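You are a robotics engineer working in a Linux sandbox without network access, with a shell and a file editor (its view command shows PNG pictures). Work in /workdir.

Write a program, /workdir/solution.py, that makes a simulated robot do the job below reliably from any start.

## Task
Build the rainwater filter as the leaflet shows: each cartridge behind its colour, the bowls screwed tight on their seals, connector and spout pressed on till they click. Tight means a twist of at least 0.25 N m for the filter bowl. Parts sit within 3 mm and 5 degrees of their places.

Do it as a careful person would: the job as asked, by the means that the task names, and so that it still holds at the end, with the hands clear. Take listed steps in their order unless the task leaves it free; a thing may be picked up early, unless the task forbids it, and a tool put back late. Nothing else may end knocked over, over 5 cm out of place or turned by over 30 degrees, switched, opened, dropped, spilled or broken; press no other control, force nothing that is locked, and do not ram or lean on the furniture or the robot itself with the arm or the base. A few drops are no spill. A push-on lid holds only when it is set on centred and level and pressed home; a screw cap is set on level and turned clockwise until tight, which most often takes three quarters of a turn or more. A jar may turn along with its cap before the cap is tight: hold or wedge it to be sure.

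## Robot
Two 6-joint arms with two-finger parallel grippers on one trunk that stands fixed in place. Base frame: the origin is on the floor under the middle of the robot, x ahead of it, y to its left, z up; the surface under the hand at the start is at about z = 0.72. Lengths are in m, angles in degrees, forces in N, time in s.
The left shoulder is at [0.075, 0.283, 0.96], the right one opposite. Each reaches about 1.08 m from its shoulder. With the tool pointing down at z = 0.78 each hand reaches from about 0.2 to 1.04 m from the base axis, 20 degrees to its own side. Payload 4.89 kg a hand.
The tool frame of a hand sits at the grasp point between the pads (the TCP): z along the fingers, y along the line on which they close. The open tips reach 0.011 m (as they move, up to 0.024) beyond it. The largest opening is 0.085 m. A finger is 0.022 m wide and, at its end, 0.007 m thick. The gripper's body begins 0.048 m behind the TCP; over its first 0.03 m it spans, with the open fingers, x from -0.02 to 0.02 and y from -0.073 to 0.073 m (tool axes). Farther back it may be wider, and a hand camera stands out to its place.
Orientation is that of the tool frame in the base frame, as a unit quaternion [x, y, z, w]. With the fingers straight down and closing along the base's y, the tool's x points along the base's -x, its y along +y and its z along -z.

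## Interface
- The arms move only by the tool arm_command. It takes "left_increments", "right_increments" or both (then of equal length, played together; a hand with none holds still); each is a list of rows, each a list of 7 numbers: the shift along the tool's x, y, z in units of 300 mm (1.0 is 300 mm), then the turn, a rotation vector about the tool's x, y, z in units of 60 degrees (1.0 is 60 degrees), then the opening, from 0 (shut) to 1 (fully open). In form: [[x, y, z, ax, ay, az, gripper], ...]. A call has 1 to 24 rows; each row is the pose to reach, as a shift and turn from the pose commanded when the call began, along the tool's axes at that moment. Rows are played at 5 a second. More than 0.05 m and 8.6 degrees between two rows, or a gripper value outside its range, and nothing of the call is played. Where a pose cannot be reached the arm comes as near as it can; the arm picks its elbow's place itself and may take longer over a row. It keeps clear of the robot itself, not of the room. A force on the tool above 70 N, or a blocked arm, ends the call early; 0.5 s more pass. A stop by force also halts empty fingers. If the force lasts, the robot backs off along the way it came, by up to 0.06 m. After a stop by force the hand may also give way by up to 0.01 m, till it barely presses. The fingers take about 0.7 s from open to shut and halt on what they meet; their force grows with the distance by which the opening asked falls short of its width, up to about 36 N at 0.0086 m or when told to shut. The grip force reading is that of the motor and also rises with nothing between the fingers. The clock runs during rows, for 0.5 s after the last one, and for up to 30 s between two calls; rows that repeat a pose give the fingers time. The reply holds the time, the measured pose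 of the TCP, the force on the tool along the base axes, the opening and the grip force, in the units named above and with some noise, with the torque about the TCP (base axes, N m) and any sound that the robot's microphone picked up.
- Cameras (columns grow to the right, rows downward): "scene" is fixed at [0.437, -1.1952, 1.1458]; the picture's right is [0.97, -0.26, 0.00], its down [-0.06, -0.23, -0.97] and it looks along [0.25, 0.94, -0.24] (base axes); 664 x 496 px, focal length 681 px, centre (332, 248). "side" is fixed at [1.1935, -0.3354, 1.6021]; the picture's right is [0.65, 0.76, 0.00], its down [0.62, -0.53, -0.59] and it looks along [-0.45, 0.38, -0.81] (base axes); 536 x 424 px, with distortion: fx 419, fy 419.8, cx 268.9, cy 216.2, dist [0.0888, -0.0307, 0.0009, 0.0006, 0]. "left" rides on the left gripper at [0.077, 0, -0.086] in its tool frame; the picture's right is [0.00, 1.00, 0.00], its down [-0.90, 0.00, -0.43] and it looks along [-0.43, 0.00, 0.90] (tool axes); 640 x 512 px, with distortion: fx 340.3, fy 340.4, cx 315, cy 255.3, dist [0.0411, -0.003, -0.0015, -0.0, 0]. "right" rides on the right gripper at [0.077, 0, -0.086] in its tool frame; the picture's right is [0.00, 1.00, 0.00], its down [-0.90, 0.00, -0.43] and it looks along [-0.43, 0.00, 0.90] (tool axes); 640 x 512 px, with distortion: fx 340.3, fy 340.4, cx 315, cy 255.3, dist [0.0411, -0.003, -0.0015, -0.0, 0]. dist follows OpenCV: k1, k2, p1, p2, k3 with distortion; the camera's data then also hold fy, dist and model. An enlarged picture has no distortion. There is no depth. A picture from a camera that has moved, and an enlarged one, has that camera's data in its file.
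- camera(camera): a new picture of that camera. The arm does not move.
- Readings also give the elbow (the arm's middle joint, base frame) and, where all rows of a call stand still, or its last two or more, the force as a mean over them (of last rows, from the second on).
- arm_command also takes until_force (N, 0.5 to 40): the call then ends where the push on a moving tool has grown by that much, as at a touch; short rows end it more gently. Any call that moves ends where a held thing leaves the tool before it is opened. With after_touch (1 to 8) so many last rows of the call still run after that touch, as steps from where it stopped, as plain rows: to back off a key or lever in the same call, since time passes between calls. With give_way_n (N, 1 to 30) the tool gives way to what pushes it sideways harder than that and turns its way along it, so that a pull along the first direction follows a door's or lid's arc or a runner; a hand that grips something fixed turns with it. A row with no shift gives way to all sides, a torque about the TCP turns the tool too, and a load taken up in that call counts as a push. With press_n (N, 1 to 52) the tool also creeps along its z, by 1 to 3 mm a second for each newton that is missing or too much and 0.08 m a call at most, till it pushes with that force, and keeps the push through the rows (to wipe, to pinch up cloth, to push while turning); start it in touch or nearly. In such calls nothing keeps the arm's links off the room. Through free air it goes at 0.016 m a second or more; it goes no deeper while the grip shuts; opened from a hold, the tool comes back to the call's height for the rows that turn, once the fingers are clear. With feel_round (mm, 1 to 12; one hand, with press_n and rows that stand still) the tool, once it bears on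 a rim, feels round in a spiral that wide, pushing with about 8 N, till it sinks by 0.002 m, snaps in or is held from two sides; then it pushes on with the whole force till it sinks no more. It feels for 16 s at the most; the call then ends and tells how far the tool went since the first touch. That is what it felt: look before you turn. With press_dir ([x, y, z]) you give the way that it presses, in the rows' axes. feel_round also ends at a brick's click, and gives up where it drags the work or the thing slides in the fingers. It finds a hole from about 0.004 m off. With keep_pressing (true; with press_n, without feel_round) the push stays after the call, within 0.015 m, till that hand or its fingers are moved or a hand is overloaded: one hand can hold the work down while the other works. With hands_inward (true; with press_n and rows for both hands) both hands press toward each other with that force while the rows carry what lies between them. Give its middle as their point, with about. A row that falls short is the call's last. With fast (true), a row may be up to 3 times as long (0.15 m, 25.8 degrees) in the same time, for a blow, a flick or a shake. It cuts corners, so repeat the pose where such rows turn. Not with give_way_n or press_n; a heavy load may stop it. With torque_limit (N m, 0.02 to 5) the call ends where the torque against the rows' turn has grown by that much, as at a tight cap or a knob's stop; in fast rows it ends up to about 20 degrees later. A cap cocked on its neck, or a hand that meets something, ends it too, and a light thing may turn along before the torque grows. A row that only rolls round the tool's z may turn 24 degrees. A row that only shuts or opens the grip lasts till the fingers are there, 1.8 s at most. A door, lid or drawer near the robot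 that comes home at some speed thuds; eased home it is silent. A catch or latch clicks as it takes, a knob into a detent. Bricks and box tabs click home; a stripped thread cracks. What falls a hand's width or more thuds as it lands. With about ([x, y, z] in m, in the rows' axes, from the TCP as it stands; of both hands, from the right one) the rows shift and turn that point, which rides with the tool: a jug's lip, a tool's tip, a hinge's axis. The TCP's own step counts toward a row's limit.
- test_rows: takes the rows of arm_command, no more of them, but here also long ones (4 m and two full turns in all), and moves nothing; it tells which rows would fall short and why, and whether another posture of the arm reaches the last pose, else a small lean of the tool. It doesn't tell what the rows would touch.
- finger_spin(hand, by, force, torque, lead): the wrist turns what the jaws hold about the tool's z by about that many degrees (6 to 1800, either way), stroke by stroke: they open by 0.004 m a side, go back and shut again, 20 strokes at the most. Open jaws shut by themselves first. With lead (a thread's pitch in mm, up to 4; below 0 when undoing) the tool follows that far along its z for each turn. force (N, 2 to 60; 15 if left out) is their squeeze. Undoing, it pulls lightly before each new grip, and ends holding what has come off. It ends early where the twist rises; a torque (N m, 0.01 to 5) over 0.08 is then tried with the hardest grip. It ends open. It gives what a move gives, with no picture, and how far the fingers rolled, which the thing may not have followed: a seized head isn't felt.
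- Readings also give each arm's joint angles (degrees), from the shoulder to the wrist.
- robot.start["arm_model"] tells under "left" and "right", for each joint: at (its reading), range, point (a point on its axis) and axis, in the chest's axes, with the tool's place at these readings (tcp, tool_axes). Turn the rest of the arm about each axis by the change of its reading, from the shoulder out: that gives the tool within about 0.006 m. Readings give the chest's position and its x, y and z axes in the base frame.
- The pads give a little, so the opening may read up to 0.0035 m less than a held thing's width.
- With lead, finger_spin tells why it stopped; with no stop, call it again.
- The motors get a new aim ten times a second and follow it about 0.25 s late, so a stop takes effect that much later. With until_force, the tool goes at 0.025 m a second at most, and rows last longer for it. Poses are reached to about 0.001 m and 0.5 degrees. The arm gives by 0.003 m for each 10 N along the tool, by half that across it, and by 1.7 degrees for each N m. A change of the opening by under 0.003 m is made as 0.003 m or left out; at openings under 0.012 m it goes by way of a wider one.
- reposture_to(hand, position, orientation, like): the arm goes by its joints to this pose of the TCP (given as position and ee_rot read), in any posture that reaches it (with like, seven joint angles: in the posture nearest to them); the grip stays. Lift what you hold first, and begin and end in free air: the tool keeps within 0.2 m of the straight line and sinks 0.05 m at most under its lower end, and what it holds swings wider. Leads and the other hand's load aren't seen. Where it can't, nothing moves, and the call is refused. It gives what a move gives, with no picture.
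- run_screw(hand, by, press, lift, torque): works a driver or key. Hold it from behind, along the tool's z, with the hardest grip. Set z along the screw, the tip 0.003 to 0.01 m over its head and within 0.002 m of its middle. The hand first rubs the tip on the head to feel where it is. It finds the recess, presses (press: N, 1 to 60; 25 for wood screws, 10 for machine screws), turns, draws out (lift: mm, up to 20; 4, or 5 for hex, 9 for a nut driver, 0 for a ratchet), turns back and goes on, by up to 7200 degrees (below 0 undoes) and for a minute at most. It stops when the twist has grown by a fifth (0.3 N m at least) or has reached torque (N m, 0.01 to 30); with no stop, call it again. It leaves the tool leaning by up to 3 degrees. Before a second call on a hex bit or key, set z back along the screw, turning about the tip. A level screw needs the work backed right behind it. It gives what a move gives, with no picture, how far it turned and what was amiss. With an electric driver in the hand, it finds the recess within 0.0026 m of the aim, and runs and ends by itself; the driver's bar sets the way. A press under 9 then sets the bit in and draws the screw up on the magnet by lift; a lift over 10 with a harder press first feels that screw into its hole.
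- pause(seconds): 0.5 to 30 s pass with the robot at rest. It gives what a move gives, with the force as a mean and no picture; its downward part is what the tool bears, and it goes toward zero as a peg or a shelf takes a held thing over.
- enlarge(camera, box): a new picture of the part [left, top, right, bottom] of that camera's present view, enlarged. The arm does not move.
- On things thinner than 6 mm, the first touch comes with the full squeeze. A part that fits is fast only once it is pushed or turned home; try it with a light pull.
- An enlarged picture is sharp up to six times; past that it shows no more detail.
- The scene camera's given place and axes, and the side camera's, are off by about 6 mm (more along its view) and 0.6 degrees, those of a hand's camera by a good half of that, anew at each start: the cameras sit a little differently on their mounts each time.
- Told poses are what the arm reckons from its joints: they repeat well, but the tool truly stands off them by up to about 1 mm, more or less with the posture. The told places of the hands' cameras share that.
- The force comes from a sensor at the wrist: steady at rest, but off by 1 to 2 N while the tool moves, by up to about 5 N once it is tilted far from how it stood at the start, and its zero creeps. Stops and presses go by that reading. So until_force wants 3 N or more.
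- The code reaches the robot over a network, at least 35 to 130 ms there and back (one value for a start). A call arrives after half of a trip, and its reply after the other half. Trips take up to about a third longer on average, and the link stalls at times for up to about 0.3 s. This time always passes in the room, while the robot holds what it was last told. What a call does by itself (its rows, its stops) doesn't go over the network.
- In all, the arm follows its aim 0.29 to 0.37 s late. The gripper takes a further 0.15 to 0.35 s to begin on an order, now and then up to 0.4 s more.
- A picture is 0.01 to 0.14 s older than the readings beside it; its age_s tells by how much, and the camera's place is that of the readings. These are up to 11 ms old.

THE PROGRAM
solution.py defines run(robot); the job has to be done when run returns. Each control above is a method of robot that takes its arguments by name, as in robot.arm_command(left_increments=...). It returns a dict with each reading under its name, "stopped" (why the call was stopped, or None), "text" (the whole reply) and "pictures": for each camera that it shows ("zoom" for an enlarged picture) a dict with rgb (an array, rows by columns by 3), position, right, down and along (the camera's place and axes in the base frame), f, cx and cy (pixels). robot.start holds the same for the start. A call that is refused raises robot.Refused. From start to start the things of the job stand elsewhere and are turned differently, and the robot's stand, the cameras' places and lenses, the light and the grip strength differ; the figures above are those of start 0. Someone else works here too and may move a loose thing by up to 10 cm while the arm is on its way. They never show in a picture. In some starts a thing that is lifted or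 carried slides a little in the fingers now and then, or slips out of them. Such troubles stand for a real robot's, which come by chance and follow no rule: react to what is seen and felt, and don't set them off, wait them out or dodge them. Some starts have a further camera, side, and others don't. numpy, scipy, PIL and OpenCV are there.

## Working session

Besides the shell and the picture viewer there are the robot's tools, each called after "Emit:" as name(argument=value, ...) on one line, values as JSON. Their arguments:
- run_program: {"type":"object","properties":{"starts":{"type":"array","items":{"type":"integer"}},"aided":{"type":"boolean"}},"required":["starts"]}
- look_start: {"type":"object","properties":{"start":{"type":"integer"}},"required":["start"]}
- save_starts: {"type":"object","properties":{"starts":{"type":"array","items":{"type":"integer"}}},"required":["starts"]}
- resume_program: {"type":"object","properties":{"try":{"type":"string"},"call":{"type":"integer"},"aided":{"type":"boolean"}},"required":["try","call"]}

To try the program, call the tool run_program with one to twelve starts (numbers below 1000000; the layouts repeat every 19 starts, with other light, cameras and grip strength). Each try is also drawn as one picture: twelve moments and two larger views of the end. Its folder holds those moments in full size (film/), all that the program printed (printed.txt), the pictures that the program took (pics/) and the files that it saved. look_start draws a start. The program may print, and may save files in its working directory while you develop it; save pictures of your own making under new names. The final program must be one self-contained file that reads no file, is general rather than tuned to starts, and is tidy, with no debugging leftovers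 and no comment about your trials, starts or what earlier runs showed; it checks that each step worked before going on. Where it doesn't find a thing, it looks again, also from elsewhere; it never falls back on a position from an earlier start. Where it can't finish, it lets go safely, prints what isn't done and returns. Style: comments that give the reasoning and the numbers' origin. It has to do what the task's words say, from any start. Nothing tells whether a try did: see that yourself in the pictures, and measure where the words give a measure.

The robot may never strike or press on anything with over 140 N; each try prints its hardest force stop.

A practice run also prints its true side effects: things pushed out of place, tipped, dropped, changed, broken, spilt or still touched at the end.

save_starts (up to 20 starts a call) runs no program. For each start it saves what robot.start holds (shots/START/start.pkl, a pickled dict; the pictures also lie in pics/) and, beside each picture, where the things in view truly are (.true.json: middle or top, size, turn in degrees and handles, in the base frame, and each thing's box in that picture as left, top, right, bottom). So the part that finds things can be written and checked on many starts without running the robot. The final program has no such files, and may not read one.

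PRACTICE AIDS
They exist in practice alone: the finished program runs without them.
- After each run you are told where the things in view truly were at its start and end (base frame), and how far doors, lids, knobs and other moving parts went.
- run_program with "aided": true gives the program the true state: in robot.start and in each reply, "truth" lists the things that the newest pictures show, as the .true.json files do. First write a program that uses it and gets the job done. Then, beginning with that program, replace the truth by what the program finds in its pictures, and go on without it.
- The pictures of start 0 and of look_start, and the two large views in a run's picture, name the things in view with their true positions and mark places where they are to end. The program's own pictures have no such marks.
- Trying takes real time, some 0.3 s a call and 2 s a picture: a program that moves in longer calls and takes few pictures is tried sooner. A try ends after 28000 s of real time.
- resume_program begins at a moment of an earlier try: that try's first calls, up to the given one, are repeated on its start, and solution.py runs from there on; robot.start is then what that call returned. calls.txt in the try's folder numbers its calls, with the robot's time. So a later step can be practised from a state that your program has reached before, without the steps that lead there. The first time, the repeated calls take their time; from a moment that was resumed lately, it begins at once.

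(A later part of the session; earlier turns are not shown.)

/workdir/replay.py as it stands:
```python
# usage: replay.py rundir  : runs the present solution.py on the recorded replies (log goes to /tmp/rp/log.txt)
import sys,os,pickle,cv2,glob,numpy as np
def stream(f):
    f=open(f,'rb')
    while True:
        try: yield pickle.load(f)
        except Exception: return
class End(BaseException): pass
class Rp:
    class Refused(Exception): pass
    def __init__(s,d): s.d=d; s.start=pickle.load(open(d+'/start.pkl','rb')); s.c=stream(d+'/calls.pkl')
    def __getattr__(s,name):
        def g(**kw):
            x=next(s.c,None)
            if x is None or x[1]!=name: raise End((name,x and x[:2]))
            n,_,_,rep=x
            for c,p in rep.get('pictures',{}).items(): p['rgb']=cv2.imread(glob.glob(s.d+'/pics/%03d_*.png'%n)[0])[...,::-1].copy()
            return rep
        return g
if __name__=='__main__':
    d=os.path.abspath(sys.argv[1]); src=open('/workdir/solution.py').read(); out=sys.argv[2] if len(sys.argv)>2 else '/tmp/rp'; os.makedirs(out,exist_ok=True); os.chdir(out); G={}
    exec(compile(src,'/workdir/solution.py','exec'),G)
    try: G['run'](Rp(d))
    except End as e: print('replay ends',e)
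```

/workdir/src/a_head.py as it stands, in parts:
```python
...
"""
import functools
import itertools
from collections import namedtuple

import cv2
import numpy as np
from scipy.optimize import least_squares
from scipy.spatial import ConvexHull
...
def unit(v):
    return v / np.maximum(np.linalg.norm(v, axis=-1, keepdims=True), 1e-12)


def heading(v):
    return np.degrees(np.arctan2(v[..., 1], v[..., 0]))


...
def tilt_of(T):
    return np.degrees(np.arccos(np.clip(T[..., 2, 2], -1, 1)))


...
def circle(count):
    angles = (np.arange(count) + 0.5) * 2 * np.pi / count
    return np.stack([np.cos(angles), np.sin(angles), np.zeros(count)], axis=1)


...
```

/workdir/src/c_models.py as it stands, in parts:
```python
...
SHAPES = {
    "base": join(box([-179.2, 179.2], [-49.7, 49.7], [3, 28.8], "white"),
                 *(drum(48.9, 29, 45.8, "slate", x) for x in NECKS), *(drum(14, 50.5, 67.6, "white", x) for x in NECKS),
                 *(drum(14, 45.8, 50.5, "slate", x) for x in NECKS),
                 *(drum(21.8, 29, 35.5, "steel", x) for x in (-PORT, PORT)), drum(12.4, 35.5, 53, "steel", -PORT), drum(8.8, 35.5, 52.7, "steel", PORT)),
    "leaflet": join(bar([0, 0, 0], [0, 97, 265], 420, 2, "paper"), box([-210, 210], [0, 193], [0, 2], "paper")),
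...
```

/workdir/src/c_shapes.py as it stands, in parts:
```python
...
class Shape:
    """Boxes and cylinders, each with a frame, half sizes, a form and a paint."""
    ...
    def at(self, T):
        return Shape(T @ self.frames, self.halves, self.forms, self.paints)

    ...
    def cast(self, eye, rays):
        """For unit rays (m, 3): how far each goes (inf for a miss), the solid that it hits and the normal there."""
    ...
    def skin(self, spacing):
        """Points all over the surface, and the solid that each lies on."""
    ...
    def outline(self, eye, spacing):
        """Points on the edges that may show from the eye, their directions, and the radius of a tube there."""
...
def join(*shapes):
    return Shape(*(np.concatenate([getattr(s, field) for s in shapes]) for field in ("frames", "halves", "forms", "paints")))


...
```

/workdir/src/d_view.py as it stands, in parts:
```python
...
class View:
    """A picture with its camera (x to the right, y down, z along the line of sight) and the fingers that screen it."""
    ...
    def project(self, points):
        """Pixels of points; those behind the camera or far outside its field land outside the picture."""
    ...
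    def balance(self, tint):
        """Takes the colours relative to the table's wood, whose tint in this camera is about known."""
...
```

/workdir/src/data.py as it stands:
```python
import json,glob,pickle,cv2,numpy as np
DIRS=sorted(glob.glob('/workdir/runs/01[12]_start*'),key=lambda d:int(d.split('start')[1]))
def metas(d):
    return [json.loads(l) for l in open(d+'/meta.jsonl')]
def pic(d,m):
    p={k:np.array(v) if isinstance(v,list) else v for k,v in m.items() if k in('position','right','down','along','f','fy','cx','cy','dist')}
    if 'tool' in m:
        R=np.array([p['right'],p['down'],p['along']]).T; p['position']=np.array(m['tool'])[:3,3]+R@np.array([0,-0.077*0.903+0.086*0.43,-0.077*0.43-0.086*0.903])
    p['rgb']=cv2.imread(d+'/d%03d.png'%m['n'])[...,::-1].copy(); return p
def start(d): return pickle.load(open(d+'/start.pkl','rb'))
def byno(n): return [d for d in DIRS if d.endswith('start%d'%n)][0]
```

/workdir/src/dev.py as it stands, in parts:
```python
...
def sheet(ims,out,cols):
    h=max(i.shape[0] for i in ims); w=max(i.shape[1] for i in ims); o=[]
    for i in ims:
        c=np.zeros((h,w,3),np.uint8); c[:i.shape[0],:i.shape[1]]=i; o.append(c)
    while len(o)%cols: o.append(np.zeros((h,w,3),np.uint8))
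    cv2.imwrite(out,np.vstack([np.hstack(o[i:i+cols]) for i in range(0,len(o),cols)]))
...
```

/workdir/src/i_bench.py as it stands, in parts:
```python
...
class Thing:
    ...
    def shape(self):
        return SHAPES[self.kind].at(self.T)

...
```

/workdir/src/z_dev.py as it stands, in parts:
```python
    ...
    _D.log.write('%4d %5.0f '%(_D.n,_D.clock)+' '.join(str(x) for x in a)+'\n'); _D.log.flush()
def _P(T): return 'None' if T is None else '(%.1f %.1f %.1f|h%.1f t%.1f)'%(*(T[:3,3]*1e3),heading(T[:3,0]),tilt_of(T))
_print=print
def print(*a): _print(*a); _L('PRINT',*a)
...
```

```bash
cd /workdir; tail -n +27 runs/014_start0/log.txt | cut -c1-150 | grep -v refine; grep -A3 refine runs/014_start0/log.txt | grep -E "rest|stand|spout|leaflet" | cut -c1-170;  tail -n +27 runs/014_start5/log.txt | cut -c1-150 | grep -v refine | grep -v THING;
```

```text
  26    50   find base True (759.2 8.4 718.4|h163.1 t0.0) err [-1.8  0.4 -0.3] yaw 0.1 tilt 0.0
  26    50   find leaflet True (999.2 3.7 720.0|h-88.4 t0.0) err ?
  26    50   find seal True (618.7 -217.8 733.0|h0.0 t0.0) err [-1.3  0.2  0.5] yaw 0.0 tilt 0.0
  26    50   find seal True (703.1 -225.8 733.0|h0.0 t0.0) err [-1.9  0.2  0.5] yaw 0.0 tilt 0.0
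  26    50   find seal True (787.4 -233.9 733.0|h0.0 t0.0) err [-2.6  0.1  0.5] yaw 0.0 tilt 0.0
  26    50   find rest True (703.4 -224.9 720.0|h174.5 t0.0) err ?
  26    50   find bowl True (647.5 353.5 720.0|h0.0 t0.0) err [-1.5  0.5 -0.5] yaw 0.0 tilt 0.0
  26    50   find bowl True (738.6 378.5 720.0|h0.0 t0.0) err [-1.4  0.5 -0.5] yaw 0.0 tilt 0.0
  26    50   find bowl True (923.7 373.1 720.0|h0.0 t0.0) err [-0.3  1.1 -0.5] yaw 0.0 tilt 0.0
  26    50   find blue cartridge True (657.0 270.1 720.0|h0.0 t0.0) err [-2.1  0.1 -0.3] yaw 0.0 tilt 0.0
  26    50   find black cartridge True (735.9 209.1 720.0|h0.0 t0.0) err [-1.2  0.1 -0.3] yaw 0.0 tilt 0.0
  26    50   find white cartridge True (830.7 277.3 720.0|h0.0 t0.0) err [-2.4  0.3 -0.3] yaw 0.0 tilt 0.0
  26    50   find connector True (758.4 -403.1 720.0|h0.0 t0.0) err [-2.6  1.9  0.5] yaw 0.0 tilt 0.0
  26    50   find stand True (908.2 -157.0 720.0|h0.0 t0.0) err ?
  27    83    . r 14  (714.1 -145.5 889.4|h-106.7 t159.9) w85.2 F [-0.3 -0.5  0.1] Tz0.00 cpu42.0 
  28    83    . camera right 
  29    88    . r 17  (421.1 -449.9 1151.3|h179.8 t170.4) w85.2 F [0.5 0.4 0.2] Tz-0.01 cpu0.6 
  30    93    . l 19  (805.0 163.1 891.0|h73.2 t159.5) w85.2 F [-0.4  0.8 -0.6] Tz0.02  
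  31    93    . camera left 
  31    93 labels ('white', 'blue', 'black') (760.0 9.2 719.1|h163.5 t0.0) err [-1.   1.2  0.4] yaw 0.5 tilt 0.0
  31    93   seek spout
  32    96    . l 11  (842.6 -65.8 875.1|h125.0 t160.0) w85.2 F [-0.5  0.8 -0.9] Tz-0.03 cpu0.5 
  33    96    . camera left 
  34   102    . l 24  (420.1 448.7 1151.9|h-179.9 t170.1) w85.2 F [0.2 0.2 0. ] Tz-0.04  
  35   107    . r 20  (865.5 -183.9 905.9|h-144.5 t179.6) w85.2 F [ 0.  -0.3  0.2] Tz0.02  
  36   107    . camera right 
  36   107   find spout True (862.8 -138.4 751.7|h23.9 t102.6) err [-3.1  0.3  1.3] yaw 2.9 tilt 100.0
  36   107 THING base True (760.0 9.2 719.1|h163.5 t0.0) err [-1.   1.2  0.4] yaw 0.5 tilt 0.0
  36   107 THING leaflet True (999.2 3.7 720.0|h-88.4 t0.0) err ?
  36   107 THING seal True (618.7 -217.8 733.0|h0.0 t0.0) err [-1.3  0.2  0.5] yaw 0.0 tilt 0.0
  36   107 THING seal True (703.1 -225.8 733.0|h0.0 t0.0) err [-1.9  0.2  0.5] yaw 0.0 tilt 0.0
  36   107 THING seal True (787.4 -233.9 733.0|h0.0 t0.0) err [-2.6  0.1  0.5] yaw 0.0 tilt 0.0
  36   107 THING rest True (703.4 -224.9 720.0|h174.5 t0.0) err [-1.6  1.1  0.5] yaw -179.5 tilt 0.0
  36   107 THING bowl True (647.5 353.5 720.0|h0.0 t0.0) err [-1.5  0.5 -0.5] yaw 0.0 tilt 0.0
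  36   107 THING bowl True (738.6 378.5 720.0|h0.0 t0.0) err [-1.4  0.5 -0.5] yaw 0.0 tilt 0.0
  36   107 THING bowl True (923.7 373.1 720.0|h0.0 t0.0) err [-0.3  1.1 -0.5] yaw 0.0 tilt 0.0
  36   107 THING blue cartridge True (657.0 270.1 720.0|h0.0 t0.0) err [-2.1  0.1 -0.3] yaw 0.0 tilt 0.0
  36   107 THING black cartridge True (735.9 209.1 720.0|h0.0 t0.0) err [-1.2  0.1 -0.3] yaw 0.0 tilt 0.0
  36   107 THING white cartridge True (830.7 277.3 720.0|h0.0 t0.0) err [-2.4  0.3 -0.3] yaw 0.0 tilt 0.0
  36   107 THING connector True (758.4 -403.1 720.0|h0.0 t0.0) err [-2.6  1.9  0.5] yaw 0.0 tilt 0.0
  36   107 THING stand True (908.2 -157.0 720.0|h0.0 t0.0) err ?
  36   107 THING spout True (862.8 -138.4 751.7|h23.9 t102.6) err [-3.1  0.3  1.3] yaw 2.9 tilt 100.0
  36   107 END real 248 cpu 50
  26    50       refine leaflet [26, 22, 13, 18] rating 0.61 moved [-6.8  7.4  0. ] (999.2 3.7 720.0|h-88.4 t0.0) err ?
  26    50       refine leaflet [26, 22, 13, 18] rating 0.42 moved [-6.   4.3  0. ] (1192.0 8.6 720.0|h91.5 t0.0) err ?
  26    50       refine leaflet [22, 26, 13, 18] rating 0.07 moved [ 1.6 -4.4  0. ] (1135.6 231.9 720.0|h-176.2 t0.0) err ?
  26    50   find leaflet True (999.2 3.7 720.0|h-88.4 t0.0) err ?
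  26    50       refine rest [24, 26, 16, 22] rating 0.40 moved [-0.8 -3.5  0. ] (703.4 -224.9 720.0|h174.5 t0.0) err ?
  26    50       refine rest [18, 24, 26, 16] rating 0.31 moved [ 10.2 -10.1  -0. ] (650.2 -219.8 720.0|h174.4 t0.0) err [-54.8   6.2   0.5] yaw -179.6 tilt 0.0
  26    50       refine rest [22, 24, 26, 16] rating 0.31 moved [ 3.3 -2.   0. ] (748.3 -229.2 720.0|h174.5 t0.0) err [43.3 -3.2  0.5] yaw -179.5 tilt 0.0
  26    50   find rest True (703.4 -224.9 720.0|h174.5 t0.0) err ?
  26    50       refine stand [22, 18, 26, 24] rating 0.50 moved [-11.8   2.8   0. ] (908.2 -157.0 720.0|h0.0 t0.0) err ?
  26    50       refine stand [16, 20, 18, 24] rating 0.10 moved [-4.1 -2.2  0. ] (561.9 -24.0 720.0|h0.0 t0.0) err ?
  26    50       refine stand [18, 16, 24, 26] rating 0.08 moved [3.4 1.7 0. ] (557.4 -164.0 720.0|h0.0 t0.0) err ?
  26    50   find stand True (908.2 -157.0 720.0|h0.0 t0.0) err ?
  31    93   seek spout
  36   107       refine spout [36, 33] rating 0.05 moved [11.   1.7  0. ] (919.2 -155.3 732.0|h70.0 t0.0) err [13.6 55.8 63.2] yaw 49.0 tilt 100.0
  36   107       refine spout [33, 36] rating 0.06 moved [10.9 -0.7  0. ] (919.1 -157.7 732.0|h-40.0 t0.0) err [23.9 14.6 63.2] yaw -61.0 tilt 100.0
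  36   107       refine spout [33, 36] rating 0.36 moved [-0.4 -1.4  7.7] (862.8 -138.4 751.7|h23.9 t102.6) err [-3.1  0.3  1.3] yaw 2.9 tilt 100.0
  36   107       refine spout [36, 33] rating 0.34 moved [-0.9 -4.6 -0.8] (872.3 -129.1 731.2|h17.0 t93.6) err [ 0.9  2.8 -8.6] yaw -4.0 tilt 100.0
  36   107       refine spout [33, 36] rating 0.20 moved [ 1.9 -1.2 -3.7] (997.6 -140.7 728.3|h152.1 t92.3) err [30.9  0.3 -8.4] yaw 131.1 tilt 100.0
  36   107       refine spout [33, 36] rating 0.18 moved [-1.4 -1.5  3.8] (971.8 -123.5 735.8|h169.7 t96.3) err [21.6  4.2 -5.4] yaw 148.7 tilt 100.0
  36   107       refine spout [33, 36] rating 0.19 moved [ 0.   0.3 -6.4] (960.7 -116.6 725.6|h176.5 t90.6) err [18.1  6.8 -9.9] yaw 155.5 tilt 100.0
  36   107       refine spout [36, 33] rating 0.18 moved [-2.5 -2.7 -0.3] (895.7 -117.1 731.7|h1.9 t93.3) err [ 8.4  5.6 -7.6] yaw -19.1 tilt 100.0
  36   107   find spout True (862.8 -138.4 751.7|h23.9 t102.6) err [-3.1  0.3  1.3] yaw 2.9 tilt 100.0
  36   107 THING leaflet True (999.2 3.7 720.0|h-88.4 t0.0) err ?
  26    49   find base True (694.3 13.5 720.3|h93.9 t0.0) err [-0.7  0.5  1.6] yaw -0.1 tilt 0.0
  26    49   find leaflet True (906.4 22.1 720.0|h-90.2 t0.0) err ?
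  26    49   find seal True (542.7 -260.7 733.0|h0.0 t0.0) err [0.7 0.3 0.5] yaw 0.0 tilt 0.0
  26    49   find seal True (627.2 -249.6 733.0|h0.0 t0.0) err [0.2 0.4 0.5] yaw 0.0 tilt 0.0
  26    49   find seal True (711.7 -238.5 733.0|h0.0 t0.0) err [0.7 0.5 0.5] yaw 0.0 tilt 0.0
  26    49   find rest False None 
  26    49   find bowl True (584.3 372.3 720.0|h0.0 t0.0) err [-0.7  0.3 -0.5] yaw 0.0 tilt 0.0
  26    49   find bowl True (833.6 396.2 746.8|h117.7 t84.8) err [ 27.   14.8 -27.7] yaw 0.0 tilt 0.0
  26    49   find bowl True (699.9 371.2 720.0|h0.0 t0.0) err [-0.1  0.2 -0.5] yaw 0.0 tilt 0.0
  26    49   find blue cartridge True (564.4 186.6 720.0|h0.0 t0.0) err [-0.6  0.6 -0.3] yaw 0.0 tilt 0.0
  26    49   find black cartridge True (679.4 278.3 720.0|h0.0 t0.0) err [-0.7  0.3 -0.3] yaw 0.0 tilt 0.0
  26    49   find white cartridge True (781.8 258.7 720.0|h0.0 t0.0) err [-1.2 -0.3 -0.3] yaw 0.0 tilt 0.0
  26    49   find connector True (778.9 -363.6 720.0|h0.0 t0.0) err [-0.1  1.4  0.5] yaw 0.0 tilt 0.0
  26    49   find stand True (810.0 -123.2 720.0|h0.0 t0.0) err ?
  27    82    . r 8  (629.6 -156.0 1085.0|h-155.0 t179.5) w85.3 F [0.  0.  0.3] Tz0.01 cpu41.2 
  28    82    . camera right 
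  28    82   find rest False None 
  29    88    . r 14  (534.6 230.2 1055.4|h-126.3 t170.0) w85.3 F [0.  0.2 0. ] Tz0.00 cpu2.9 
  30    88    . camera right 
  30    88   find rest False None 
  31    94    . r 8  (599.2 54.8 1084.8|h-138.8 t179.7) w85.3 F [0.3 0.6 0.5] Tz0.00 cpu3.3 
  32    94    . camera right 
  32    94   find rest False None 
  33   100    . r 12  (650.8 -278.1 1084.2|h-166.3 t179.5) w85.3 F [ 0.2  0.8 -0.2] Tz0.00 cpu3.5 
  34   100    . camera right 
  34   100   find rest True (626.9 -248.2 720.0|h7.5 t0.0) err [-0.1  1.8  0.5] yaw 0.5 tilt 0.0
  35   108    . r 13  (534.0 2.8 890.1|h-175.9 t160.1) w85.3 F [0.4 1.2 0.3] Tz-0.04 cpu4.0 
  36   108    . camera right 
  37   112    . r 14  (700.4 37.3 908.6|h-79.0 t170.7) w85.3 F [ 0.2  0.9 -0.1] Tz-0.01 cpu0.6 
  38   116    . r 14  (796.0 19.0 921.1|h3.7 t179.9) w85.3 F [1.  0.5 0.3] Tz0.01  
  39   116    . camera right 
  39   116 labels ('white', 'blue', 'black') (694.7 13.5 720.0|h94.0 t0.0) err [-0.3  0.5  1.3] yaw -0.0 tilt 0.0
  39   116   seek spout
  40   121    . r 18  (792.3 -35.8 912.8|h-126.3 t179.8) w85.3 F [0.4 0.6 0.3] Tz0.01 cpu0.7 
  41   125    . r 17  (780.3 -81.1 904.2|h126.4 t179.8) w85.3 F [0.7 0.4 0.5] Tz0.00  
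  42   125    . camera right 
  43   129    . r 15  (767.7 -153.1 904.3|h-143.8 t179.7) w85.3 F [0.4 0.6 0. ] Tz0.01  
  44   129    . camera right 
  44   129   find spout True (809.0 -123.4 732.0|h63.2 t0.0) err [12.  47.5  0.2] yaw 156.2 tilt 0.0
  44   129 END real 297 cpu 63
```

```bash
cd /workdir; cat >> src/dev.py <<'E'
sys.path.insert(0,'/workdir')
from replay import stream
np.set_printoptions(suppress=True,linewidth=170,precision=2)
def P_(T): return 'None' if T is None else '(%.1f %.1f %.1f|h%.1f t%.1f)'%(*(T[:3,3]*1e3),heading(T[:3,0]),tilt_of(T))
def rundir(x): return x if '/' in str(x) else sorted(glob.glob('/workdir/runs/*_start%s'%x))[-1]
def recview(d,rec):
    n,side,T,focal,centre,dist,screen,tint=rec
    v=View.__new__(View); v.rgb=cv2.imread(glob.glob(d+'/pics/%03d_*.png'%n)[0])[...,::-1].copy(); v.size=np.array(v.rgb.shape[1::-1])
    v.n,v.side,v.T,v.focal,v.centre,v.dist,v.screen=n,side,T,focal,centre,dist,Shape(*screen); v.balance(tint); return v
def fits(d): return list(stream(d+'/fits.pkl'))
def recviews(d):
    return {r[0]:r for f in fits(d) for r in f['views']}
def crop(v,shapes,world=None,size=400,margin=1.5,cols=((0,255,0),(0,0,255),(255,255,0))):
    uv=v.project(np.concatenate([s.skin(0.01)[0] for s in shapes])); uv=np.clip(uv,0,v.size); c=(uv.min(0)+uv.max(0))/2; r=max(np.ptp(uv,axis=0).max()*margin/2,30); sc=size/2/r
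    M=np.array([[sc,0,size/2-sc*c[0]],[0,sc,size/2-sc*c[1]]]); im=cv2.warpAffine((255*(v.rgb[...,::-1]/255)**0.7).astype(np.uint8),M,(size,size),flags=cv2.INTER_CUBIC)
    for s,col in zip(shapes,cols):
        w=join(s,v.screen,*([world] if world is not None else [])); Pp,t,rr=s.outline(v.eye,0.002); side=unit(np.cross(t,Pp-v.eye))*rr[:,None]; Pp=np.r_[Pp+side,(Pp-side)[rr>0]]
        dd=np.linalg.norm(Pp-v.eye,axis=1); ok=w.cast(v.eye,(Pp-v.eye)/dd[:,None])[0]>dd-0.002
        for u in v.project(Pp[ok])*sc+M[:,2]: cv2.circle(im,(int(round(u[0])),int(round(u[1]))),0,col,1)
    cv2.putText(im,str(getattr(v,'n','')),(3,14),0,0.5,(0,255,255),1); return im
E
cat > sf.py <<'E'
# sf.py start:call[:kind[:index]] ... -> overlays of the fits made at those calls (green: result, red: start)
exec(open('/workdir/src/dev.py').read())
ims=[]
for a in sys.argv[1:]:
    a=a.split(':'); d=rundir(a[0]); F=[f for f in fits(d) if f['n']==int(a[1]) and (len(a)<3 or f['kind'].startswith(a[2]))]
    for f in ([F[int(i)] for i in a[3].split(',')] if len(a)>3 else F[-1:]):
        print(f['kind'],P_(f['T0']),P_(f['r'][0]),'q%.2f w%.0f'%f['r'][1:])
        for r in f['views'][:2]: ims.append(crop(recview(d,r),[SHAPES[f['kind']].at(f['r'][0])],Shape(*f['others'])))
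sheet(ims,'v/a.png',min(4,len(ims)))
E
grep -E "refine (spout|bowl|rest)" runs/014_start5/log.txt | cut -c1-170; python3 sf.py 5:44:spout:0,1
```

```text
  26    49       refine rest [18, 26, 16, 24] rating 0.62 moved [10.9 -3.2  0. ] (626.9 -248.4 720.0|h7.5 t0.0) err [-0.1  1.6  0.5] yaw 0.5 tilt 0.0
  26    49       refine rest [22, 24, 26, 18] rating 0.00 moved [-3.2 -0.6  0. ] (741.2 -193.4 720.0|h40.6 t0.0) err [114.2  56.6   0.5] yaw 33.6 tilt 0.0
  26    49       refine rest [22, 26, 16, 24] rating 0.06 moved [-5.7  1.   0. ] (802.8 -185.9 720.0|h81.9 t0.0) err [175.8  64.1   0.5] yaw 74.9 tilt 0.0
  26    49       refine bowl [3, 9, 5, 7] rating 0.62 moved [-2.4 -2.   0. ] (584.3 372.3 720.0|h0.0 t0.0) err [-0.7  0.3 -0.5] yaw 0.0 tilt 0.0
  26    49       refine bowl [9, 13, 5, 26] rating 0.26 moved [6.2 0.9 3.6] (938.5 453.1 752.8|h-61.4 t94.5) err [ 27.4  15.7 -31.9] yaw 0.0 tilt 0.0
  26    49       refine bowl [9, 5, 7, 3] rating 0.10 moved [  4.    6.9 -13. ] (571.3 342.3 736.2|h156.0 t74.7) err [  9.6  22.8 -28.1] yaw 0.0 tilt 0.0
  26    49       refine bowl [9, 13, 5, 26] rating 0.26 moved [6.2 0.9 3.6] (938.5 453.1 752.8|h-61.4 t94.5) err [ 27.4  15.7 -31.9] yaw 0.0 tilt 0.0
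  26    49       refine bowl [9, 13, 5, 11] rating 0.36 moved [ 3.5  2.4 -2.4] (833.6 396.2 746.8|h117.7 t84.8) err [ 27.   14.8 -27.7] yaw 0.0 tilt 0.0
  26    49       refine bowl [3, 7, 9, 5] rating 0.17 moved [3.7 2.5 4.9] (678.0 352.5 754.1|h130.2 t94.1) err [ 23.3  19.8 -30.2] yaw 0.0 tilt 0.0
  26    49       refine bowl [3, 7, 9, 5] rating 0.17 moved [3.7 2.5 4.9] (678.0 352.5 754.1|h130.2 t94.1) err [ 23.3  19.8 -30.2] yaw 0.0 tilt 0.0
  26    49       refine bowl [3, 7, 9, 5] rating 0.17 moved [ 7.7  0.5 -8.3] (769.6 428.4 740.9|h-50.7 t85.4) err [ 23.7  19.8 -34.3] yaw 0.0 tilt 0.0
  26    49       refine bowl [3, 7, 9, 5] rating 0.65 moved [1.3 1.7 0. ] (699.9 371.2 720.0|h0.0 t0.0) err [-0.1  0.2 -0.5] yaw 0.0 tilt 0.0
  28    82       refine rest [18, 28, 26, 24] rating 0.60 moved [ 5. -3.  0.] (626.9 -248.2 720.0|h7.5 t0.0) err [-0.1  1.8  0.5] yaw 0.5 tilt 0.0
  28    82       refine rest [28, 22, 26, 16] rating 0.12 moved [-4.4  2.6 -0. ] (751.7 -248.5 720.0|h169.1 t0.0) err [124.7   1.5   0.5] yaw 162.1 tilt 0.0
  28    82       refine rest [26, 28, 22, 18] rating 0.12 moved [-0.6  9.6  0. ] (1128.8 -346.5 720.0|h92.9 t0.0) err ?
  30    88       refine rest [18, 28, 26, 24] rating 0.60 moved [ 5. -3.  0.] (626.9 -248.2 720.0|h7.5 t0.0) err [-0.1  1.8  0.5] yaw 0.5 tilt 0.0
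  30    88       refine rest [28, 22, 26, 16] rating 0.12 moved [-4.4  2.6 -0. ] (751.7 -248.5 720.0|h169.1 t0.0) err [124.7   1.5   0.5] yaw 162.1 tilt 0.0
  30    88       refine rest [26, 28, 22, 18] rating 0.12 moved [-0.6  9.6  0. ] (1128.8 -346.5 720.0|h92.9 t0.0) err ?
  32    94       refine rest [18, 28, 26, 24] rating 0.60 moved [ 5. -3.  0.] (626.9 -248.2 720.0|h7.5 t0.0) err [-0.1  1.8  0.5] yaw 0.5 tilt 0.0
  32    94       refine rest [28, 22, 26, 16] rating 0.12 moved [-4.4  2.6 -0. ] (751.7 -248.5 720.0|h169.1 t0.0) err [124.7   1.5   0.5] yaw 162.1 tilt 0.0
  32    94       refine rest [26, 28, 22, 18] rating 0.12 moved [-0.6  9.6  0. ] (1128.8 -346.5 720.0|h92.9 t0.0) err ?
  34   100       refine rest [34, 18, 28, 26] rating 0.58 moved [ 5.1 -3.   0. ] (626.9 -248.2 720.0|h7.5 t0.0) err [-0.1  1.8  0.5] yaw 0.5 tilt 0.0
  34   100       refine rest [34, 26, 28, 22] rating 0.14 moved [-0.9 10.   0. ] (1128.5 -346.1 720.0|h93.4 t0.0) err [501.5 -96.1   0.5] yaw 86.4 tilt 0.0
  34   100       refine rest [34, 28, 16, 22] rating 0.27 moved [ -2.2 -11.2   0. ] (742.1 -233.2 720.0|h7.6 t0.0) err [115.1  16.8   0.5] yaw 0.6 tilt 0.0
  44   129       refine spout [44, 42] rating 0.36 moved [-0.9 -0.3  0. ] (809.1 -123.4 732.0|h50.0 t0.0) err [16.9 44.4  0.2] yaw 143.0 tilt 0.0
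  44   129       refine spout [44, 42] rating 0.37 moved [-1.  -0.3  0. ] (809.0 -123.4 732.0|h63.2 t0.0) err [12.  47.5  0.2] yaw 156.2 tilt 0.0
  44   129       refine spout [44, 42] rating 0.09 moved [ 0.9 -0.4  3.9] (865.9 -186.0 735.9|h-171.1 t96.2) err [  43.8 -105.9  -69.2] yaw -78.1 tilt 0.0
  44   129       refine spout [44, 42] rating 0.08 moved [-2.3 -0.6  0.2] (887.7 -306.2 732.2|h-168.8 t93.2) err [ 42.8 -97.1 -69.6] yaw -75.8 tilt 0.0
  44   129       refine spout [44, 42] rating 0.12 moved [ 2.7 -6.9 -1.7] (887.7 -315.1 730.3|h11.0 t90.8) err [ 91.2 -96.4 -68.8] yaw 104.0 tilt 0.0
  44   129       refine spout [44, 42] rating 0.09 moved [ 3.6 -1.   1.4] (893.6 -289.1 733.4|h19.7 t94.9) err [ 86.  -69.9 -72.1] yaw 112.7 tilt 0.0
  44   129       refine spout [44, 42] rating 0.10 moved [ 1.8  2.5 -4.8] (864.3 -185.7 739.2|h-171.2 t95.8) err [  42.  -105.6  -65. ] yaw -78.2 tilt 0.0
  44   129       refine spout [44, 42] rating 0.07 moved [-0.5  0.  -1.5] (869.5 -193.1 730.5|h7.6 t91.9) err [  94.6 -106.5  -69.1] yaw 100.6 tilt 0.0
spout (810.0 -123.2 732.0|h50.0 t0.0) (809.1 -123.4 732.0|h50.0 t0.0) q0.44 w434Traceback (most recent call last):
  File "/workdir/sf.py", line 8, in <module>
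    for r in f['views'][:2]: ims.append(crop(recview(d,r),[SHAPES[f['kind']].at(f['r'][0])],Shape(*f['others'])))
                                             ~~~~~~~^^^^^
  File "<string>", line 54, in recview
IndexError: list index out of range
```

View /workdir/v/a.png

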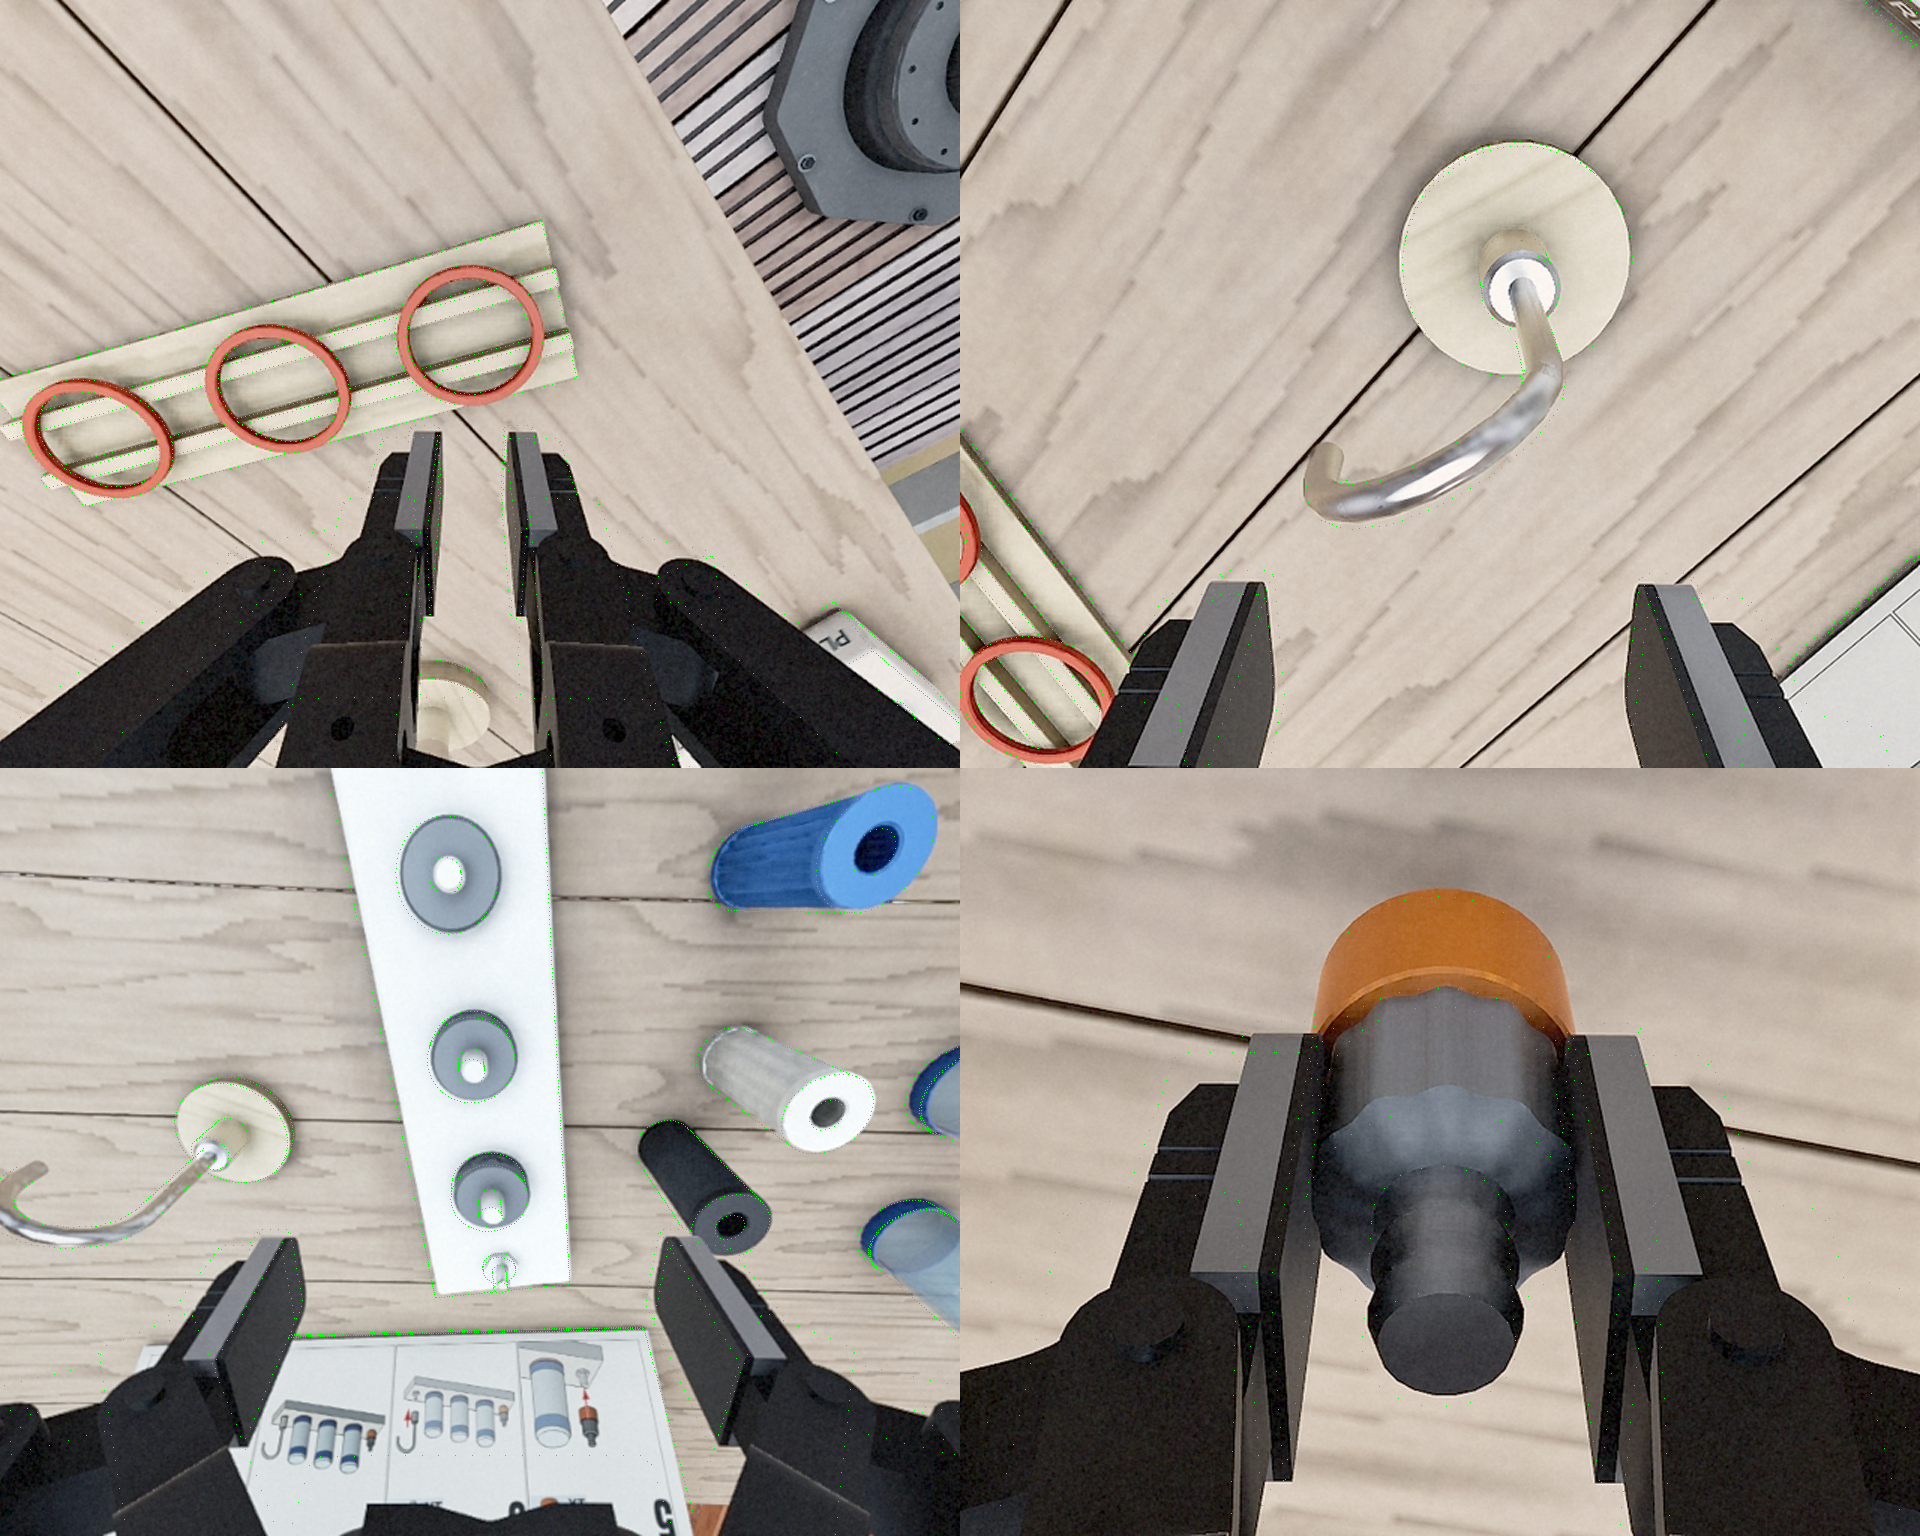

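```bash
cd /workdir; ls runs/014_start5/pics/*.png | xargs -n1 basename | tr '\n' ' '; tail -4 runs/014_start5/calls.txt; ls runs/012_start115/pics/*.png | wc -l;  ls runs/012_start115/d*.png | wc -l
```

```text
000_left.png 000_right.png 000_scene.png 000_side.png 004_left.png 006_left.png 009_left.png 011_left.png 014_left.png 016_left.png 020_right.png 023_right.png 025_right.png 028_right.png 030_right.png 033_right.png 036_right.png 039_right.png 042_right.png 045_right.png 048_right.png 052_right.png 056_right.png 058_right.png 41 124.8 s arm_command
42 124.8 s camera
43 128.6 s arm_command
44 128.6 s camera
40
36
```

```bash
cd /workdir; python3 - <<'E'
s=open('replay.py').read()
s=s.replace("class End(","""import functools
@functools.cache
def picmap(d):
    files=sorted((f for f in glob.glob(d+'/pics/*.png') if not os.path.basename(f).startswith('000_')),key=lambda f:int(os.path.basename(f).split('_')[0]))
    ns=[x[0] for x in stream(d+'/calls.pkl') if x[1] in('camera','enlarge')]
    return dict(zip(ns,files[len(files)-len(ns):]))
class End(""")
s=s.replace("glob.glob(s.d+'/pics/%03d_*.png'%n)[0]","picmap(s.d)[n]")
open('replay.py','w').write(s)
s=open('src/dev.py').read()
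s=s.replace("from replay import stream","from replay import stream,picmap").replace("glob.glob(d+'/pics/%03d_*.png'%n)[0]","picmap(d)[n]")
open('src/dev.py','w').write(s)
E
python3 sf.py 5:44:spout:0,1
```

```text
spout (810.0 -123.2 732.0|h50.0 t0.0) (809.1 -123.4 732.0|h50.0 t0.0) q0.44 w434
spout (810.0 -123.2 732.0|h60.0 t0.0) (809.0 -123.4 732.0|h63.2 t0.0) q0.45 w452
```

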